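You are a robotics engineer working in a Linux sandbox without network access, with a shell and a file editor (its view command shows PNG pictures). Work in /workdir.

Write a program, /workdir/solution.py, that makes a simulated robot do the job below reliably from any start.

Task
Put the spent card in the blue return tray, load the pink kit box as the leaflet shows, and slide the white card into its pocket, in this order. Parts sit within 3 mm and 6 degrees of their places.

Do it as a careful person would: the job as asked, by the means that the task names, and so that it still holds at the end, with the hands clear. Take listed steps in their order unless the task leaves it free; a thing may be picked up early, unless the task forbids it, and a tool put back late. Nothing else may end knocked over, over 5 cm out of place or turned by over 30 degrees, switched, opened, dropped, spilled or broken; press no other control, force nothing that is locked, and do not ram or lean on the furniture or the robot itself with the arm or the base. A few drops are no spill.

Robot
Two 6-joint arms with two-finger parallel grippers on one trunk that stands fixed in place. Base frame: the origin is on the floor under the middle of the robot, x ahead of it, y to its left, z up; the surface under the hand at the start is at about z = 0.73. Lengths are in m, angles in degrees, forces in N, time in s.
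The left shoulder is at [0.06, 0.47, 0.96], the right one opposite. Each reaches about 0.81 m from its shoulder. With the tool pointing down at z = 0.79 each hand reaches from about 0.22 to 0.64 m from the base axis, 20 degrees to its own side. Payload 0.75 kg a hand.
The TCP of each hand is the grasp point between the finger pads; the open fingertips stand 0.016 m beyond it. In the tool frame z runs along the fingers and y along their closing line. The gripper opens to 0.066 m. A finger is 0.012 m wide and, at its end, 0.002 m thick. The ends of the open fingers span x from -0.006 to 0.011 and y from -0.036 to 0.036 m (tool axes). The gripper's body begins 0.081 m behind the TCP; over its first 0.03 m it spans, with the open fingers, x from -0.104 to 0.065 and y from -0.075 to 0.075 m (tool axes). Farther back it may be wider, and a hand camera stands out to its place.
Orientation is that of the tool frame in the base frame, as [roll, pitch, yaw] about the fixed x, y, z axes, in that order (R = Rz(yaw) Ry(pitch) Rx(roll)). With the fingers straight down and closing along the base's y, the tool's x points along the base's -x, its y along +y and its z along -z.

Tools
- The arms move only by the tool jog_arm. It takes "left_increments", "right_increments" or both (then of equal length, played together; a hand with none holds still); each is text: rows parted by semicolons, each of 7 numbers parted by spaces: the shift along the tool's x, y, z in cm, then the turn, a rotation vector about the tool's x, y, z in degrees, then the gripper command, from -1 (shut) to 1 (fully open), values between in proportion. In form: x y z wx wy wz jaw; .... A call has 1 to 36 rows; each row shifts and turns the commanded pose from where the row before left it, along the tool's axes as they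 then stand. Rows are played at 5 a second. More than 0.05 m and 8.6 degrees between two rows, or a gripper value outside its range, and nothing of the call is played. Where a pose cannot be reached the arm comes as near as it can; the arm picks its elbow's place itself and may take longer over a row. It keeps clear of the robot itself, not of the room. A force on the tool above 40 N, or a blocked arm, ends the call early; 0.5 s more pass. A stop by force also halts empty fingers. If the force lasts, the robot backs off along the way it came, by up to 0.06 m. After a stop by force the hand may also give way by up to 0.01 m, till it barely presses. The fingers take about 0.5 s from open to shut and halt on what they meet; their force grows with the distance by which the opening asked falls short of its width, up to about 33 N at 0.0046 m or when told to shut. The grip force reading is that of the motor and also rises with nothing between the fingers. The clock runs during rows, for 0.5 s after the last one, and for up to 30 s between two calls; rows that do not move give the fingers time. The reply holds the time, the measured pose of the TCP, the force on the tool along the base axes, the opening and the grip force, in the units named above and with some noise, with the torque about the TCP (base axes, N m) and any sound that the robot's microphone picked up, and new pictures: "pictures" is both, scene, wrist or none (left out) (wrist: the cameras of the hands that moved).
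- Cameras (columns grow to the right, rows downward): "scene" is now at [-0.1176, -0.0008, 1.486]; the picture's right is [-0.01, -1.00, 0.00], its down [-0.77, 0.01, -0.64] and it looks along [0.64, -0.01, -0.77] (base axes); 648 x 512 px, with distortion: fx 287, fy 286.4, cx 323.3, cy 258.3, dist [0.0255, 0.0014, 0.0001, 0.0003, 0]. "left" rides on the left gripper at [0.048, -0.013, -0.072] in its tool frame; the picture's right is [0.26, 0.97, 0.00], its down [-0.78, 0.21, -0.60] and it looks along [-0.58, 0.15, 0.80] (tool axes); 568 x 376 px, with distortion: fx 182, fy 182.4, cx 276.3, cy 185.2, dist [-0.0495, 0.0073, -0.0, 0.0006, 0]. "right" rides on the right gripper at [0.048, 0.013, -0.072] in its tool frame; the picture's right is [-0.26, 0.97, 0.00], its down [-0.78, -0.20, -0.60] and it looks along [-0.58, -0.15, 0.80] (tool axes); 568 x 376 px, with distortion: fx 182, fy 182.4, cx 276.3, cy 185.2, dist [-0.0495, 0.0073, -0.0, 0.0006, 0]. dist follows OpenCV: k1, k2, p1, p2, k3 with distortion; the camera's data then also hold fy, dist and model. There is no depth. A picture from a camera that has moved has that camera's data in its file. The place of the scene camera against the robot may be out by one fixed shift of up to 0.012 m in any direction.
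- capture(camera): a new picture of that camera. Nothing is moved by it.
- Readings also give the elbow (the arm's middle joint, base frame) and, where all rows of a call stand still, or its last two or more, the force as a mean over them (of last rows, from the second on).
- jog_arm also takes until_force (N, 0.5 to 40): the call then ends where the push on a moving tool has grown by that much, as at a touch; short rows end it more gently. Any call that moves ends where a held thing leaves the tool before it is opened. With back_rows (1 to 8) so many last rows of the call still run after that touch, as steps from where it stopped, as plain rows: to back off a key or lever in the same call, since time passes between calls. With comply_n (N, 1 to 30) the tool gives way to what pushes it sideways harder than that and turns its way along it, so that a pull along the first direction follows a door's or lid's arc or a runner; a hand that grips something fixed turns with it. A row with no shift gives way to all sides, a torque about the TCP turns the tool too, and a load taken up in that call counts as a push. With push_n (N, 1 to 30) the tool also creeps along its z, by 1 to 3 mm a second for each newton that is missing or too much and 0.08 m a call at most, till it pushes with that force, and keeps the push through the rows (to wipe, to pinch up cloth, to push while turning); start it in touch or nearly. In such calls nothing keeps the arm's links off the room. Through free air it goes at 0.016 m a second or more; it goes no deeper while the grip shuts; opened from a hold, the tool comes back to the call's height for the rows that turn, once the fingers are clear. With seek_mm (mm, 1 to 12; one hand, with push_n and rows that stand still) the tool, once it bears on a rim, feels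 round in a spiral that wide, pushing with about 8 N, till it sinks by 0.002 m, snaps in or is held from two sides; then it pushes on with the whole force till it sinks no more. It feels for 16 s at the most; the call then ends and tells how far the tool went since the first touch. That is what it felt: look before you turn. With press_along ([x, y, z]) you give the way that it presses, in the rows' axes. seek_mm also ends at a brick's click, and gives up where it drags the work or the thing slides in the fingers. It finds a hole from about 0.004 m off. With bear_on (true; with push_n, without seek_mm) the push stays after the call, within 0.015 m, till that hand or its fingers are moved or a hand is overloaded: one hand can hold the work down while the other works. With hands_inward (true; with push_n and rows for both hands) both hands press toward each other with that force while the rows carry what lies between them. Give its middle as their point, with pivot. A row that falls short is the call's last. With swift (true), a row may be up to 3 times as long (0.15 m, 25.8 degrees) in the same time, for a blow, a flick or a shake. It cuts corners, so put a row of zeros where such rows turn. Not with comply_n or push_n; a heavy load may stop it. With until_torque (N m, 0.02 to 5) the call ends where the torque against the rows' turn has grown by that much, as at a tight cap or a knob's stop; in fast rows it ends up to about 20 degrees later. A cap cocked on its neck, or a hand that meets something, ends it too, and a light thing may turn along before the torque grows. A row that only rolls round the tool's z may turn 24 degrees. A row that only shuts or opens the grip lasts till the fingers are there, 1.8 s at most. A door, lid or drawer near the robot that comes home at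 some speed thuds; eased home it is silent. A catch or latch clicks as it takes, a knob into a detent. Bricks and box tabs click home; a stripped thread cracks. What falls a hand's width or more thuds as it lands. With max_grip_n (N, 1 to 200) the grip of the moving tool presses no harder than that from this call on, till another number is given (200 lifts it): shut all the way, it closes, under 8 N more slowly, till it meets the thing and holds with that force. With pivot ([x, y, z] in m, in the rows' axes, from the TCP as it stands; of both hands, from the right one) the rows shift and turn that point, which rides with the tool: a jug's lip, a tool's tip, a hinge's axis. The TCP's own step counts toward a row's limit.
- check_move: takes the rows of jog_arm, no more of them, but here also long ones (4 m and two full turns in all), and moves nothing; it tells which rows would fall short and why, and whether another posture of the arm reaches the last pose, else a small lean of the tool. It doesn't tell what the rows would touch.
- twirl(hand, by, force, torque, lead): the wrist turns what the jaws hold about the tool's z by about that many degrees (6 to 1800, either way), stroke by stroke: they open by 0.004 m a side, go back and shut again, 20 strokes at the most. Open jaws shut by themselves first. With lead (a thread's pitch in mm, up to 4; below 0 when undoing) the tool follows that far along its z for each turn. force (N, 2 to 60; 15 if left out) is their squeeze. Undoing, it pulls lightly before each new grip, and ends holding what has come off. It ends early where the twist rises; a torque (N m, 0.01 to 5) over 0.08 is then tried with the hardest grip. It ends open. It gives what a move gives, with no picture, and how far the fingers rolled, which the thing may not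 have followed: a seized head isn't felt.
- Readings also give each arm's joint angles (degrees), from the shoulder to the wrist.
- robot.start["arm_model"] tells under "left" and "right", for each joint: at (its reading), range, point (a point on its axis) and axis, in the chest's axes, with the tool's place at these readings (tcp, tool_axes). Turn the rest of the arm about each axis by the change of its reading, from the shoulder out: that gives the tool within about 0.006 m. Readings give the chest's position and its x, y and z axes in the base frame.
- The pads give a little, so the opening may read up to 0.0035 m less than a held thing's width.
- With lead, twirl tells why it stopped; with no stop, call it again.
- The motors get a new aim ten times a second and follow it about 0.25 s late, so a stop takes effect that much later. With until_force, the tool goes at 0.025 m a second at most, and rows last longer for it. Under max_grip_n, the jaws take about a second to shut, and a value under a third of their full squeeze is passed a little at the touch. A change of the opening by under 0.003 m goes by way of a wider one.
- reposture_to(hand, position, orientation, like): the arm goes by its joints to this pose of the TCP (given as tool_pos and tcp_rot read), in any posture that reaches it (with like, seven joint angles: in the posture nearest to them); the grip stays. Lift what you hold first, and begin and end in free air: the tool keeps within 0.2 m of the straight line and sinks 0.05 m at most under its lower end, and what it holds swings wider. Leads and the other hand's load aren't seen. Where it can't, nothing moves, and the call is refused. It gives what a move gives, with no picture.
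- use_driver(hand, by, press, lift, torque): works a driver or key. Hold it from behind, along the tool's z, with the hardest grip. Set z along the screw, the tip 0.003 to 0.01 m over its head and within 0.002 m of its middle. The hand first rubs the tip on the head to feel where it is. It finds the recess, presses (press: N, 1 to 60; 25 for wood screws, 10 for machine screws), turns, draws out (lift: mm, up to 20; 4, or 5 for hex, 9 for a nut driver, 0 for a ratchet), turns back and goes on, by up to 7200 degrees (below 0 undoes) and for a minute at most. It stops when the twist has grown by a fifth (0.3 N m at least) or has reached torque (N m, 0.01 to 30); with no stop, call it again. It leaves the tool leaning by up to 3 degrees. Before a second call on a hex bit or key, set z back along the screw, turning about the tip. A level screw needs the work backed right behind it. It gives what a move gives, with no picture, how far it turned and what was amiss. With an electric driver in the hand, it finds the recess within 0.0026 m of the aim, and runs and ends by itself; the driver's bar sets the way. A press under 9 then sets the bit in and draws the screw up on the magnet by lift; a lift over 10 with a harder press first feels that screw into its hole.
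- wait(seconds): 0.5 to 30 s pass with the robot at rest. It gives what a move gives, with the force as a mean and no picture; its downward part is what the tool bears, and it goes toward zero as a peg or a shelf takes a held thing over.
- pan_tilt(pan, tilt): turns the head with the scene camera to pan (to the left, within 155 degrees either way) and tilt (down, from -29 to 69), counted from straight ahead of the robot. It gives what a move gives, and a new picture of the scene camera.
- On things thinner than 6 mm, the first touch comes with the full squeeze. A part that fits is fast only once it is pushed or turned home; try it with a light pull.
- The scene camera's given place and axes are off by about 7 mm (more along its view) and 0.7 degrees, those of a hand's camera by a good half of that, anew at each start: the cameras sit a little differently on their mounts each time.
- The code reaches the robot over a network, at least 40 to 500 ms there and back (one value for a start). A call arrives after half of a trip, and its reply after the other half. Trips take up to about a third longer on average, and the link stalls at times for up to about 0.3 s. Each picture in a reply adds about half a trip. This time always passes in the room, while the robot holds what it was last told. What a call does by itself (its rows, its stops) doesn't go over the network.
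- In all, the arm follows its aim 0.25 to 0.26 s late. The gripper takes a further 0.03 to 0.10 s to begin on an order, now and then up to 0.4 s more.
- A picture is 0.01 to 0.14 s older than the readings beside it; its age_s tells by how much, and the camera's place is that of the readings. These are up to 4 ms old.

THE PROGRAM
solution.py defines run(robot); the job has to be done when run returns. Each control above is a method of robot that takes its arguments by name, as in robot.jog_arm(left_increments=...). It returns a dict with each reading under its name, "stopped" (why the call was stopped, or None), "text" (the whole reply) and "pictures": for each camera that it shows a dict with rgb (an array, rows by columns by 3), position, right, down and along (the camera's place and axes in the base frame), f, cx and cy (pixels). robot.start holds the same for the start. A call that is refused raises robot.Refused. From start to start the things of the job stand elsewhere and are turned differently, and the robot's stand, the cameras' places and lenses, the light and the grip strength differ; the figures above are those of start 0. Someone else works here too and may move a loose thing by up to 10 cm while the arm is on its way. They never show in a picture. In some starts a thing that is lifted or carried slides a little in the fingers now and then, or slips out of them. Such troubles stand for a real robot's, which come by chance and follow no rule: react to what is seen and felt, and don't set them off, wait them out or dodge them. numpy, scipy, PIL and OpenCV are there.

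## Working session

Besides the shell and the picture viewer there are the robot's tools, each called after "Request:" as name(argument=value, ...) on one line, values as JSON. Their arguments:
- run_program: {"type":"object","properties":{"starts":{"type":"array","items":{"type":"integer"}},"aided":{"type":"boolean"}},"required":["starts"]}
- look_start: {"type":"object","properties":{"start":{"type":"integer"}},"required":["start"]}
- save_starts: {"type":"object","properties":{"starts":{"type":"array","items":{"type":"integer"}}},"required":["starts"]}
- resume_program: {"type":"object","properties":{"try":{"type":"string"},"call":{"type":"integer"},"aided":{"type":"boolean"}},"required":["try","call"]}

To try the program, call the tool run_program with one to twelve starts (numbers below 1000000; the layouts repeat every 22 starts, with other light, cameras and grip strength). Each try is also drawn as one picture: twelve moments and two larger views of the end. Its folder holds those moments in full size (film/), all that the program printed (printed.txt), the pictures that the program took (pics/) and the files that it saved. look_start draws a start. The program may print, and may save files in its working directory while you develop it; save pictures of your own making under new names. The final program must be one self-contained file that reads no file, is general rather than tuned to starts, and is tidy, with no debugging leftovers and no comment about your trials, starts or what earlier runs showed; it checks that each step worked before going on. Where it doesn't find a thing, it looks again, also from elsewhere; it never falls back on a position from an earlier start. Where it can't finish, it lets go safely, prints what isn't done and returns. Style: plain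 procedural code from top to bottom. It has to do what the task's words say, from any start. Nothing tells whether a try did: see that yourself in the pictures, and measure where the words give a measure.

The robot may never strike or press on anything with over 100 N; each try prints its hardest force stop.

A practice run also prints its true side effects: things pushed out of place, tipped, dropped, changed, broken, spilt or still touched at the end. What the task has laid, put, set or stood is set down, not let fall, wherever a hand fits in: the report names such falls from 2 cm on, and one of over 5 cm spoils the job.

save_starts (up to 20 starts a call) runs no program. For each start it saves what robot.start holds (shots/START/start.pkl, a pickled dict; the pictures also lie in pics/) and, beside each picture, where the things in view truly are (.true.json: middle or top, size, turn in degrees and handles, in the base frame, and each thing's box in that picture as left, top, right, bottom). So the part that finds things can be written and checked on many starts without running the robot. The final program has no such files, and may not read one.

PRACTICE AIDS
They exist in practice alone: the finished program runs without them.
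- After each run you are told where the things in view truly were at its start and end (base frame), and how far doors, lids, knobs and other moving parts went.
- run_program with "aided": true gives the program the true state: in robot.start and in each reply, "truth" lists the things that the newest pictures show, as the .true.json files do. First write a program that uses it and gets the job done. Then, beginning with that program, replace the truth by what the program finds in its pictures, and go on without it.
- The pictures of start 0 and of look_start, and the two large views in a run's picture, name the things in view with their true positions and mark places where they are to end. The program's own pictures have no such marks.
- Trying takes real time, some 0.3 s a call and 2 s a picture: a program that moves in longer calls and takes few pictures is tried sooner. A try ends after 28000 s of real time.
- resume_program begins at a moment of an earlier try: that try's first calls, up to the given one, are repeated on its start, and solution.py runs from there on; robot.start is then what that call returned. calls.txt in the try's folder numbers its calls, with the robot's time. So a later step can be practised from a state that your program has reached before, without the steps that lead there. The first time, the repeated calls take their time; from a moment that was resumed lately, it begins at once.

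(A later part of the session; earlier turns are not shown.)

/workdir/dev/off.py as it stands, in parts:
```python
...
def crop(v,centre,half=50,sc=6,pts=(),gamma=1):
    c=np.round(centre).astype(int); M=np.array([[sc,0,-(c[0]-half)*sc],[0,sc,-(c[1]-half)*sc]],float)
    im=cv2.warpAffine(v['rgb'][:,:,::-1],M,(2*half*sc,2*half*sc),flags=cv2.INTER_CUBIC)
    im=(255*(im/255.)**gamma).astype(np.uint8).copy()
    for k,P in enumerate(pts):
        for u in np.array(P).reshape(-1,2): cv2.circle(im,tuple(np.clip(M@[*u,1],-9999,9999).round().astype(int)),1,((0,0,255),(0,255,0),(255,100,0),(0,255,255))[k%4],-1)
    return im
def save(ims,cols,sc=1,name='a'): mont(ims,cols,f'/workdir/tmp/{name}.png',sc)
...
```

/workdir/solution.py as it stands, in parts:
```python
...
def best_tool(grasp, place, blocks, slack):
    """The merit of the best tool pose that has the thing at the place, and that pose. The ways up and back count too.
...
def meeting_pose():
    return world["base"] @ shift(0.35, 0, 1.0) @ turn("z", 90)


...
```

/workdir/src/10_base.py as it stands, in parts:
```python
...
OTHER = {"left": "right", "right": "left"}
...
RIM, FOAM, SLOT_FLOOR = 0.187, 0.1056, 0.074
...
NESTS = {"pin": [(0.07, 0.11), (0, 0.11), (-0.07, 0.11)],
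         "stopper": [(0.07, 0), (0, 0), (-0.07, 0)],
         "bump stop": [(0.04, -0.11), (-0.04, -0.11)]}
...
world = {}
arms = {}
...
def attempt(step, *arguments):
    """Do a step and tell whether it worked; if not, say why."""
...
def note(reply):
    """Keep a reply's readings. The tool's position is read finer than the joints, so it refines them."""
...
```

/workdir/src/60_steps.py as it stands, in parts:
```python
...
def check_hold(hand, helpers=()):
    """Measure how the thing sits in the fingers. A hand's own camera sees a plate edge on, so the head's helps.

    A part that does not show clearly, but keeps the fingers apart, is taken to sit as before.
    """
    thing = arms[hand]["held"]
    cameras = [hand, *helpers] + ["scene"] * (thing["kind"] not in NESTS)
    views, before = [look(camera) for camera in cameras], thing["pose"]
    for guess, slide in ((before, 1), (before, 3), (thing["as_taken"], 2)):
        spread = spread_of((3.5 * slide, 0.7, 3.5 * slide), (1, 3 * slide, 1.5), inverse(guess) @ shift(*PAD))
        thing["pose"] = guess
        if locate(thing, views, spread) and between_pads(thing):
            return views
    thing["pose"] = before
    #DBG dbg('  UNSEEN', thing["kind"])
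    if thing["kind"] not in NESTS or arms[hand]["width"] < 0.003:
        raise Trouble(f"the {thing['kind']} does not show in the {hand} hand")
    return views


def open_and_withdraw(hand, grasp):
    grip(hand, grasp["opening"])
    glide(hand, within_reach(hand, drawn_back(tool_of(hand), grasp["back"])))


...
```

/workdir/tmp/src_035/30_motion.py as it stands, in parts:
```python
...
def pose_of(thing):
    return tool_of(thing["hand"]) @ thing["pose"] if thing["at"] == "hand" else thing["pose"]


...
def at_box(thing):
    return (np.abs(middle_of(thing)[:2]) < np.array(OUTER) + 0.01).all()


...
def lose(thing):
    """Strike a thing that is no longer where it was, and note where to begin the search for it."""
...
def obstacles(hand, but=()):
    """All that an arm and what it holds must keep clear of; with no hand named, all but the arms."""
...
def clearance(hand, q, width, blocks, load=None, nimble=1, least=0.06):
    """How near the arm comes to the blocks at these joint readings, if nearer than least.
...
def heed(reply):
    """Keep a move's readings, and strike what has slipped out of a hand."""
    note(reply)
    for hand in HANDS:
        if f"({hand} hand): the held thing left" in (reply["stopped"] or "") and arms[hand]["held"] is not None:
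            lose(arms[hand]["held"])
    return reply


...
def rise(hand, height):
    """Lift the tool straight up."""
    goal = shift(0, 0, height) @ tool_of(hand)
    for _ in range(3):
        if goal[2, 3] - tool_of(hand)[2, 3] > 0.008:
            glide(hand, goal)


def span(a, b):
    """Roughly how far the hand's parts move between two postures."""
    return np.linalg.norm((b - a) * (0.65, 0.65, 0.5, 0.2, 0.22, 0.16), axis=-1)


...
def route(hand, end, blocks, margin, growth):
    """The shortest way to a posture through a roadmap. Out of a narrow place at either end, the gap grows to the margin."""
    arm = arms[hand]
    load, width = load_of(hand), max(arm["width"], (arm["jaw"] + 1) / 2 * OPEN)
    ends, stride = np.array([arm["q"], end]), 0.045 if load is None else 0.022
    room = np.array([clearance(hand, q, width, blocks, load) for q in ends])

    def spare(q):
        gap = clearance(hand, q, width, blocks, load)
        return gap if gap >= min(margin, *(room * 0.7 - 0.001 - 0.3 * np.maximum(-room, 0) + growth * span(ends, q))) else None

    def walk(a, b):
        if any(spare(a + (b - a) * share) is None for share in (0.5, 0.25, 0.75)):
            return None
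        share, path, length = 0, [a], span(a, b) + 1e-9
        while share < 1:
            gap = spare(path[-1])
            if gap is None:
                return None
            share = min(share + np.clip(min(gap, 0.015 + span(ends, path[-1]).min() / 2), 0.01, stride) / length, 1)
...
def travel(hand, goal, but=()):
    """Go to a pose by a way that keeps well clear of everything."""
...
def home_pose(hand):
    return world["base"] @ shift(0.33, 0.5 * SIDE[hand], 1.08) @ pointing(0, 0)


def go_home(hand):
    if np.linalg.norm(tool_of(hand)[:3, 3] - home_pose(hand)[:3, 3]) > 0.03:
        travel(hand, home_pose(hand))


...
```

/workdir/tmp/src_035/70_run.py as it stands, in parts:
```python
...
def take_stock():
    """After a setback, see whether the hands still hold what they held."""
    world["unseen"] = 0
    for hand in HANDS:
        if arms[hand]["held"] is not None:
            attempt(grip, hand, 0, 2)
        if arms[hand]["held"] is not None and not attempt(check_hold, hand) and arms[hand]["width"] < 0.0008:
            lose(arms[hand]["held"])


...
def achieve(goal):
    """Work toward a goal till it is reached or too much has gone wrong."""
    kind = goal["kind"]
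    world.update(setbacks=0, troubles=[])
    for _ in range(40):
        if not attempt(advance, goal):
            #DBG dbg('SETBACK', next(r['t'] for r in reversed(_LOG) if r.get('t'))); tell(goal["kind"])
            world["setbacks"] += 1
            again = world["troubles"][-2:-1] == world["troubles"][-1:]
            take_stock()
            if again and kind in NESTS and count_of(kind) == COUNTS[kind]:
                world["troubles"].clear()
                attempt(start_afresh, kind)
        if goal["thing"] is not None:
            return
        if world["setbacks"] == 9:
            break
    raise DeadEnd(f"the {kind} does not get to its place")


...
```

View /workdir/tmp/a.png

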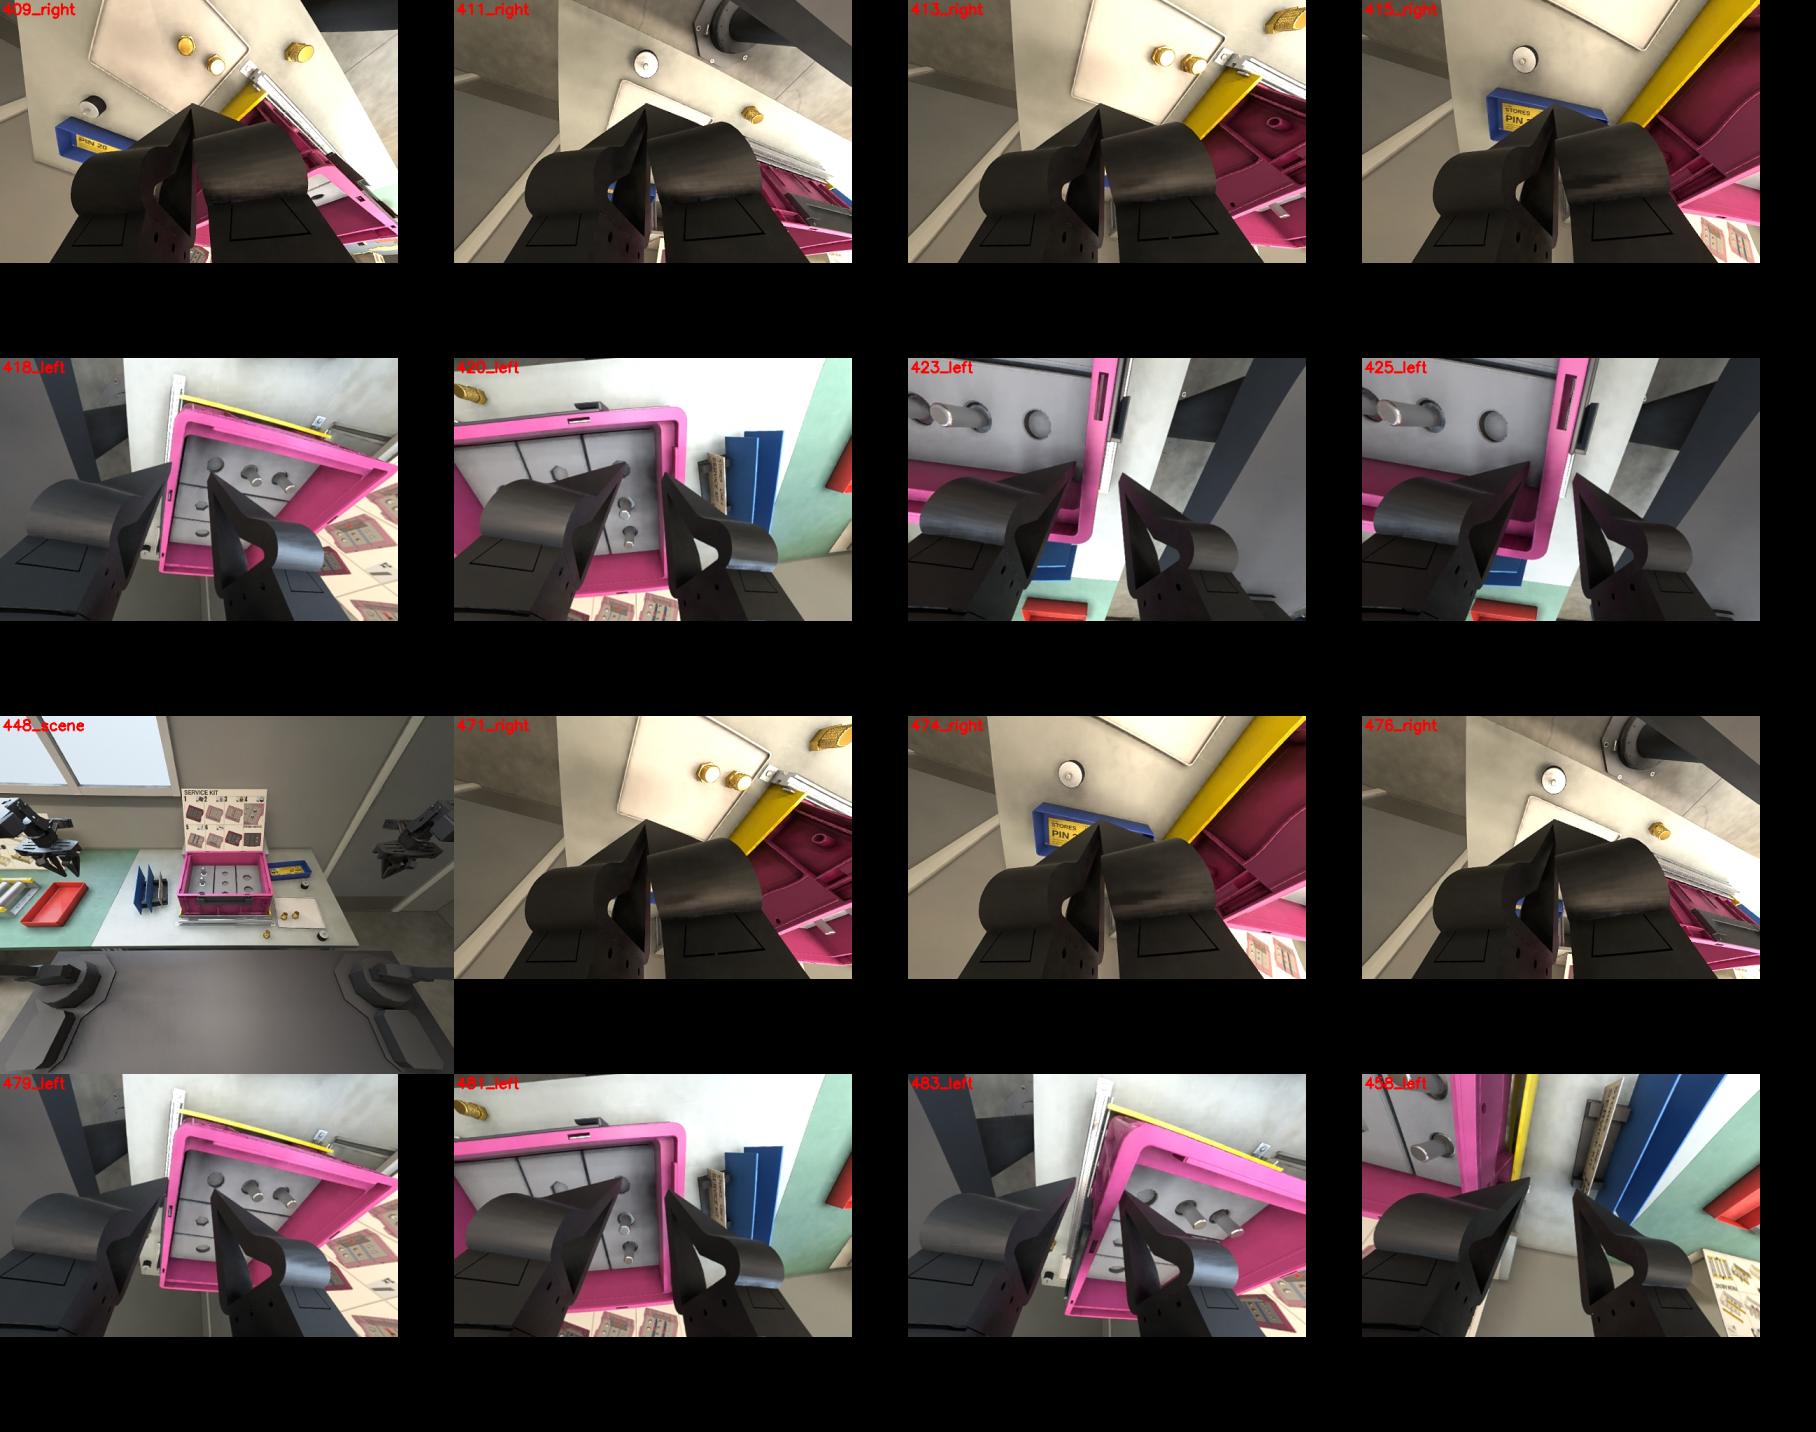

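```bash
cd /workdir; ls runs/035_start186/film; ls runs/035_start186/pics | grep png | awk -F_ '$1>=285 && $1<=395' | tr '\n' ' '; python3 - <<'E'
from PIL import Image
import glob
fs=sorted(glob.glob('runs/035_start186/pics/*_scene.png'))
fs=[f for f in fs if 150<int(f.split('/')[-1].split('_')[0])<500]
print(fs)
W=Image.new('RGB',(3*600,((len(fs)+2)//3)*380))
for i,f in enumerate(fs):
    W.paste(Image.open(f).crop((230,170,530,360)).resize((600,380),Image.LANCZOS),((i%3)*600,(i//3)*380))
W.save('tmp/a.png')
E
```

```text
00_0s.png
01_48s.png
02_99s.png
03_155s.png
04_240s.png
05_367s.png
06_562s.png
07_666s.png
08_835s.png
09_1006s.png
10_1214s.png
11_1373s.png
288_right.png 291_right.png 293_right.png 296_right.png 302_left.png 304_left.png 308_left.png 310_left.png 313_left.png 319_left.png 322_right.png 323_left.png 324_right.png 327_left.png 328_right.png 331_left.png 332_right.png 335_left.png 336_right.png 340_right.png 342_right.png 346_right.png 350_right.png 352_right.png 354_right.png 357_right.png 361_left.png 367_right.png 369_right.png 373_right.png 377_scene.png 380_left.png 382_left.png 385_right.png 387_scene.png 389_left.png 391_left.png 393_left.png 395_left.png ['runs/035_start186/pics/163_scene.png', 'runs/035_start186/pics/180_scene.png', 'runs/035_start186/pics/226_scene.png', 'runs/035_start186/pics/269_scene.png', 'runs/035_start186/pics/377_scene.png', 'runs/035_start186/pics/387_scene.png', 'runs/035_start186/pics/427_scene.png', 'runs/035_start186/pics/448_scene.png', 'runs/035_start186/pics/497_scene.png']
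```

View /workdir/tmp/a.png

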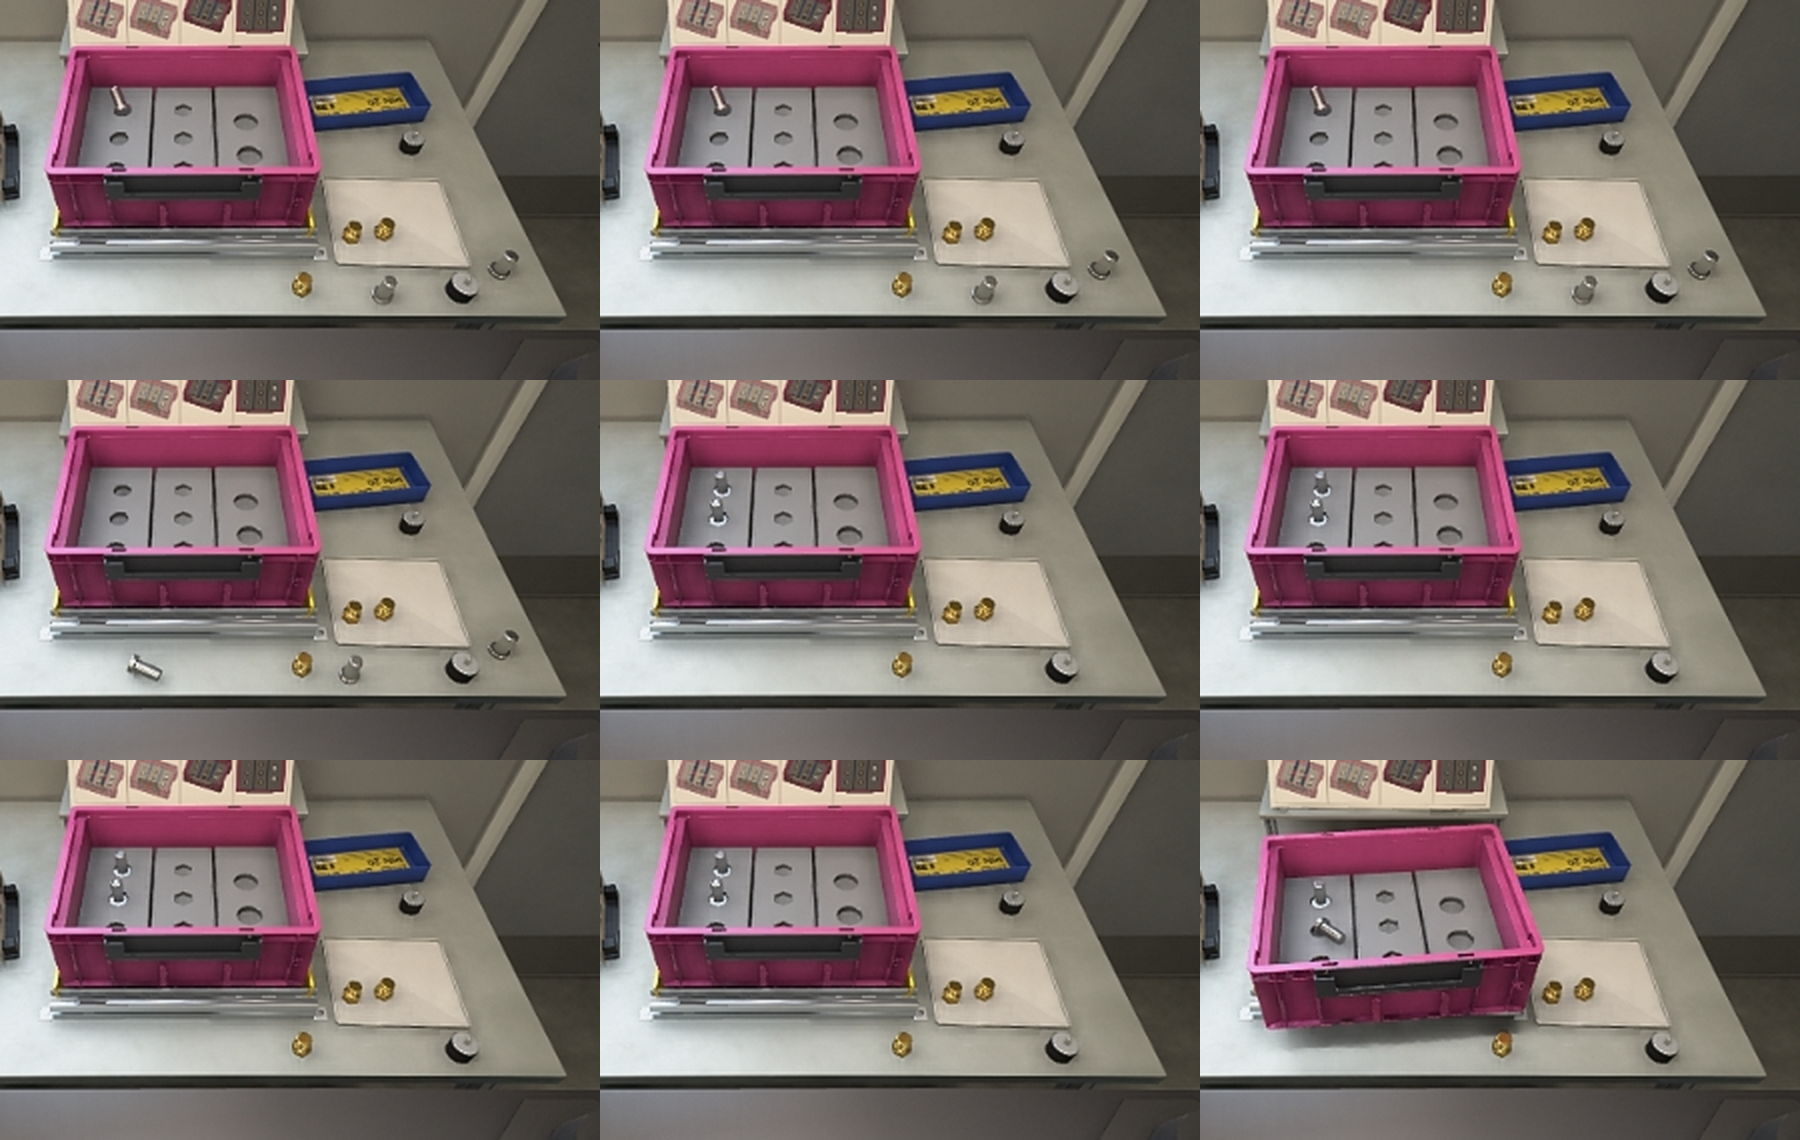

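```bash
cd /workdir; grep -n "rest=0\|grip(" src/*.py | grep -v "#DBG"; grep -n "def begin" -A22 src/10_base.py; sed -n 1,52p src/10_base.py | head -60; cat dev/e17.py | head -40
```

```text
src/30_motion.py:203:def play(hand, commands, rest=0):
src/30_motion.py:237:def follow(hand, path, rest=0):
src/30_motion.py:421:def grip(hand, width, rest=4):
src/60_steps.py:42:    grip(hand, grasp["opening"])
src/60_steps.py:49:    grip(hand, grasp["opening"], rest=0)
src/60_steps.py:77:    grip(hand, 0)
src/60_steps.py:250:        grip(hand, grasp["opening"], rest=0)
src/60_steps.py:255:        grip(hand, 0)
src/60_steps.py:352:    grip(hand, 0, rest=0)
src/60_steps.py:360:    grip(hand, OPEN)
src/60_steps.py:389:    grip(hand, 0.03)
242:def begin(robot):
243-    start = robot.start
244-    world.clear()
245-    world.update(robot=robot, base=np.eye(4), unseen=0.105, setbacks=0, troubles=[])
246-    things.clear()
247-    for hand in HANDS:
248-        pose = read_pose(start, hand)
249-        picture = robot.capture(camera=hand)["pictures"][hand]
250-        arms[hand] = dict(shoulder=np.array([0.06, 0.47 * SIDE[hand], 0.96]), command=pose, jaw=1.0,
251-                          mount=inverse(pose) @ camera_pose(picture), cal=np.zeros(27), prior=np.zeros(27),
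252-                          doubt=np.diag(CAL_SPREAD ** 2), sights=[], settled=False, held=None, lag=np.zeros((2, 6)),
253-                          unsure=True)
254-    note(start)
255-
256-
"""Swap the card of the kit box and load the box as its leaflet shows.

Places are 4 x 4 poses in the box's frame: the origin is on the table under the middle of the box,
x points away from the robot, y to the left, z up. Both arms are calibrated against the box with
their own cameras, and every later picture of the box refines that.
"""
import itertools
import math

import cv2
import numpy as np
from scipy.ndimage import gaussian_filter1d
from scipy.sparse.csgraph import dijkstra

DEG = np.pi / 180
SAME = np.eye(4)
HANDS = ("right", "left")
SIDE = {"left": 1, "right": -1}
OTHER = {"left": "right", "right": "left"}

# The arms.
UPPER_ARM = np.array([0.05955, 0, 0.3])
FOREARM, HAND, REACH = 0.3, 0.1997, 0.603
JOINT_LOW = np.array([-130, -80, 12, -168, 8, -170]) * DEG
JOINT_HIGH = np.array([130, 69.5, 165, 168, 122, 170]) * DEG
OPEN = 0.066
PAD = np.array([0.003, 0, 0.008])

# The box.
RIM, FOAM, SLOT_FLOOR = 0.187, 0.1056, 0.074
POCKET = (-0.152, 0, 0.14)
OUTER, RIM_INNER, INNER = (0.1486, 0.198), (0.1364, 0.182), (0.1328, 0.173)
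SLOTS, SLOT_MIDDLE = (0.055, -0.055), 0.0008
NESTS = {"pin": [(0.07, 0.11), (0, 0.11), (-0.07, 0.11)],
         "stopper": [(0.07, 0), (0, 0), (-0.07, 0)],
         "bump stop": [(0.04, -0.11), (-0.04, -0.11)]}
NEST_FLOOR = {"pin": 0.094, "stopper": 0.097, "bump stop": 0.094}
NEST_RADIUS = {"pin": 0.0158, "stopper": 0.0149, "bump stop": 0.0209}

world = {}
arms = {}
things = []
DICE = np.random.default_rng(0)


class Trouble(Exception):
    """A step did not work."""


class DeadEnd(Exception):
    """The job cannot be finished."""


# experiment: cards and dividers only; the parts are phantoms at their goals; each divider is let go off the middle
_achieve, _slide, _advance = achieve, slide, advance
def achieve(goal):
    if goal["kind"] in NESTS:
        t = next(t for t in things if t["kind"] == goal["kind"] and t["at"] != "goal"); t.update(at="goal", pose=goal["pose"]); goal["thing"] = t
    elif goal["kind"] != "white card":
        _achieve(goal)
def slide(hand, way):
    _slide(hand, way + (arms[hand]["held"] is not None) * 0.003 * np.sign(tool_of(hand)[1, 3]))
def advance(goal):
    if len(_LOG) > 270: raise DeadEnd("cap")
    _advance(goal)
```

```bash
cd /workdir; python3 - <<'E'
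import re
def sub(f,a,b,n=1):
    s=open(f).read(); assert s.count(a)>=1,(f,a); assert n==0 or s.count(a)==n,(f,a,s.count(a)); open(f,'w').write(s.replace(a,b))
sub('src/60_steps.py',', rest=0)',')',3)
sub('src/30_motion.py','''    room = np.array([clearance(hand, q, width, blocks, load) for q in ends])

    def spare(q):
        gap = clearance(hand, q, width, blocks, load)
        return gap if gap >= min(margin, *(room * 0.7 - 0.001 - 0.3 * np.maximum(-room, 0) + growth * span(ends, q))) else None
''','''    room = np.array([clearance(hand, q, width, blocks, load) for q in ends])

    def spare(q):
        gap, far = clearance(hand, q, width, blocks, load), span(ends, q)
        needed = room * np.where(room > 0, 0.7, np.clip(2 - far / 0.08, 0, 1)) - 0.001 + growth * far
        return gap if gap >= min(margin, *needed) else None
''')
sub('src/30_motion.py','''    """The shortest way to a posture through a roadmap. Out of a narrow place at either end, the gap grows to the margin."""
''','''    """The shortest way to a posture through a roadmap.

    Out of a narrow place at either end, the gap grows to the margin; a touch is allowed only close to an end that has one.
    """
''')
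sub('src/30_motion.py','''    """Keep a move's readings, and strike what has slipped out of a hand."""
    note(reply)
''','''    """Keep a move's readings, count a knock, and strike what has slipped out of a hand."""
    note(reply)
    world["knocks"] += any(word in (reply["stopped"] or "") for word in ("blocked", "force"))
''')
sub('src/10_base.py','setbacks=0, troubles=[])','setbacks=0, knocks=0, troubles=[])')
sub('src/70_run.py','world.update(setbacks=0, troubles=[])','world.update(setbacks=0, knocks=0, troubles=[])')
sub('src/70_run.py','if world["setbacks"] == 9:','if world["setbacks"] == 9 or world["knocks"] >= 3:')
sub('src/70_run.py','''        if arms[hand]["held"] is not None and not attempt(check_hold, hand) and arms[hand]["width"] < 0.0008:
            lose(arms[hand]["held"])
''','''        thing = arms[hand]["held"]
        if thing is None or attempt(check_hold, hand) or arms[hand]["width"] > 0.0008:
            continue
        if thing["kind"] in NESTS or not attempt(show_plate, hand):
            lose(thing)
''')
sub('src/60_steps.py','''def open_and_withdraw(hand, grasp):''','''def show_plate(hand):
    """A plate may be edge on to the head as well; so hold it up face on, and measure it there."""
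    thing = arms[hand]["held"]
    tool = best_tool(thing, dict(pose=meeting_pose(), lift=0, at="air"), obstacles(None, [thing]), True)[1]
    go_home(OTHER[hand])
    rise(hand, RIM + 0.012 - pose_of(thing)[2, 3] if at_box(thing) else 0)
    travel(hand, home_pose(hand) if tool is None else tool)
    check_hold(hand)


def open_and_withdraw(hand, grasp):''')
E
./build.sh; python3 dev/lint.py; diff solution.py tmp/final_035.py | grep -c '^[<>]'; grep -n "def look\b" -A25 src/40_find.py;  grep -n "def head_view" -A16 src/*.py; grep -h "stopped" runs/03*/printed.txt | sed 's/row [0-9]*//' | cut -c1-150 | sort | uniq -c | sort -rn | head
```

```text
2334 solution.py
unused ['run']
42
src/20_edges.py:378:def head_view():
src/20_edges.py-379-    """A picture from the head with the arms blanked. It shows if the box has been nudged."""
src/20_edges.py-380-    view = as_view(note(world["robot"].capture(camera="scene"))["pictures"]["scene"], world["head"])
src/20_edges.py-381-    for hand in HANDS:
src/20_edges.py-382-        blank_arm(view, hand)
src/20_edges.py-383-    found = fit([uncovered(view)], box_edges, SAME, spread_of((1, 1, 0.01), (0.01, 0.01, 0.15)), (3, 2))
src/20_edges.py-384-    if found["share"] > 0.5:
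src/20_edges.py-385-        world["head"] = view["pose"] = inverse(found["pose"]) @ view["pose"]
src/20_edges.py-386-    return view
src/20_edges.py-387-
src/20_edges.py-388-
     23 Setback: the right arm stopped in  (right hand): the force on the tool passed its limit at 40 N (the readings are from after the stop); the commanded 
      5 Setback: the left arm stopped in  (left hand): the force on the tool passed its limit at 40 N (the readings are from after the stop); the commanded po
      4 Setback: the right arm stopped in  (right hand): the held thing left the tool; the commanded pose is now the measured one.
      3 Setback: the left arm stopped in  (left hand): the held thing left the tool; the commanded pose is now the measured one.
      1 Setback: the left arm stopped in  (left hand): the force on the tool passed its limit at 41 N (the readings are from after the stop); the commanded po
      1 Setback: the left arm stopped in  (left hand): the arm was blocked; the commanded pose is now the measured one.
      1 Setback: the left arm stopped in  (left hand): the arm was blocked (hand on something outside); the commanded pose is now the measured one.
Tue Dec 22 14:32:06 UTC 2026
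```

```bash
cd /workdir; grep -c "passed its limit\|was blocked" runs/02[5-9]*/printed.txt runs/03*/printed.txt | grep -v ":0" | while IFS=: read f n; do echo $f $n $(tail -1 $f | cut -c1-60); done
```

```text
runs/027_start13/printed.txt 1
runs/027_start21/printed.txt 1
runs/029_start152/printed.txt 2 Not in place: pin, pin, stopper, stopper, stopper, bump stop
runs/031_start147/printed.txt 1
runs/033_start166/printed.txt 18
runs/033_start174/printed.txt 1
runs/033_start175/printed.txt 5
runs/035_start186/printed.txt 6 Not in place: pin, stopper, stopper, stopper, bump stop, bum
```

```bash
cd /workdir; cp solution.py tmp/final_036.py; mkdir -p tmp/src_036; cp src/* tmp/src_036/
```

```text
(no output)
```

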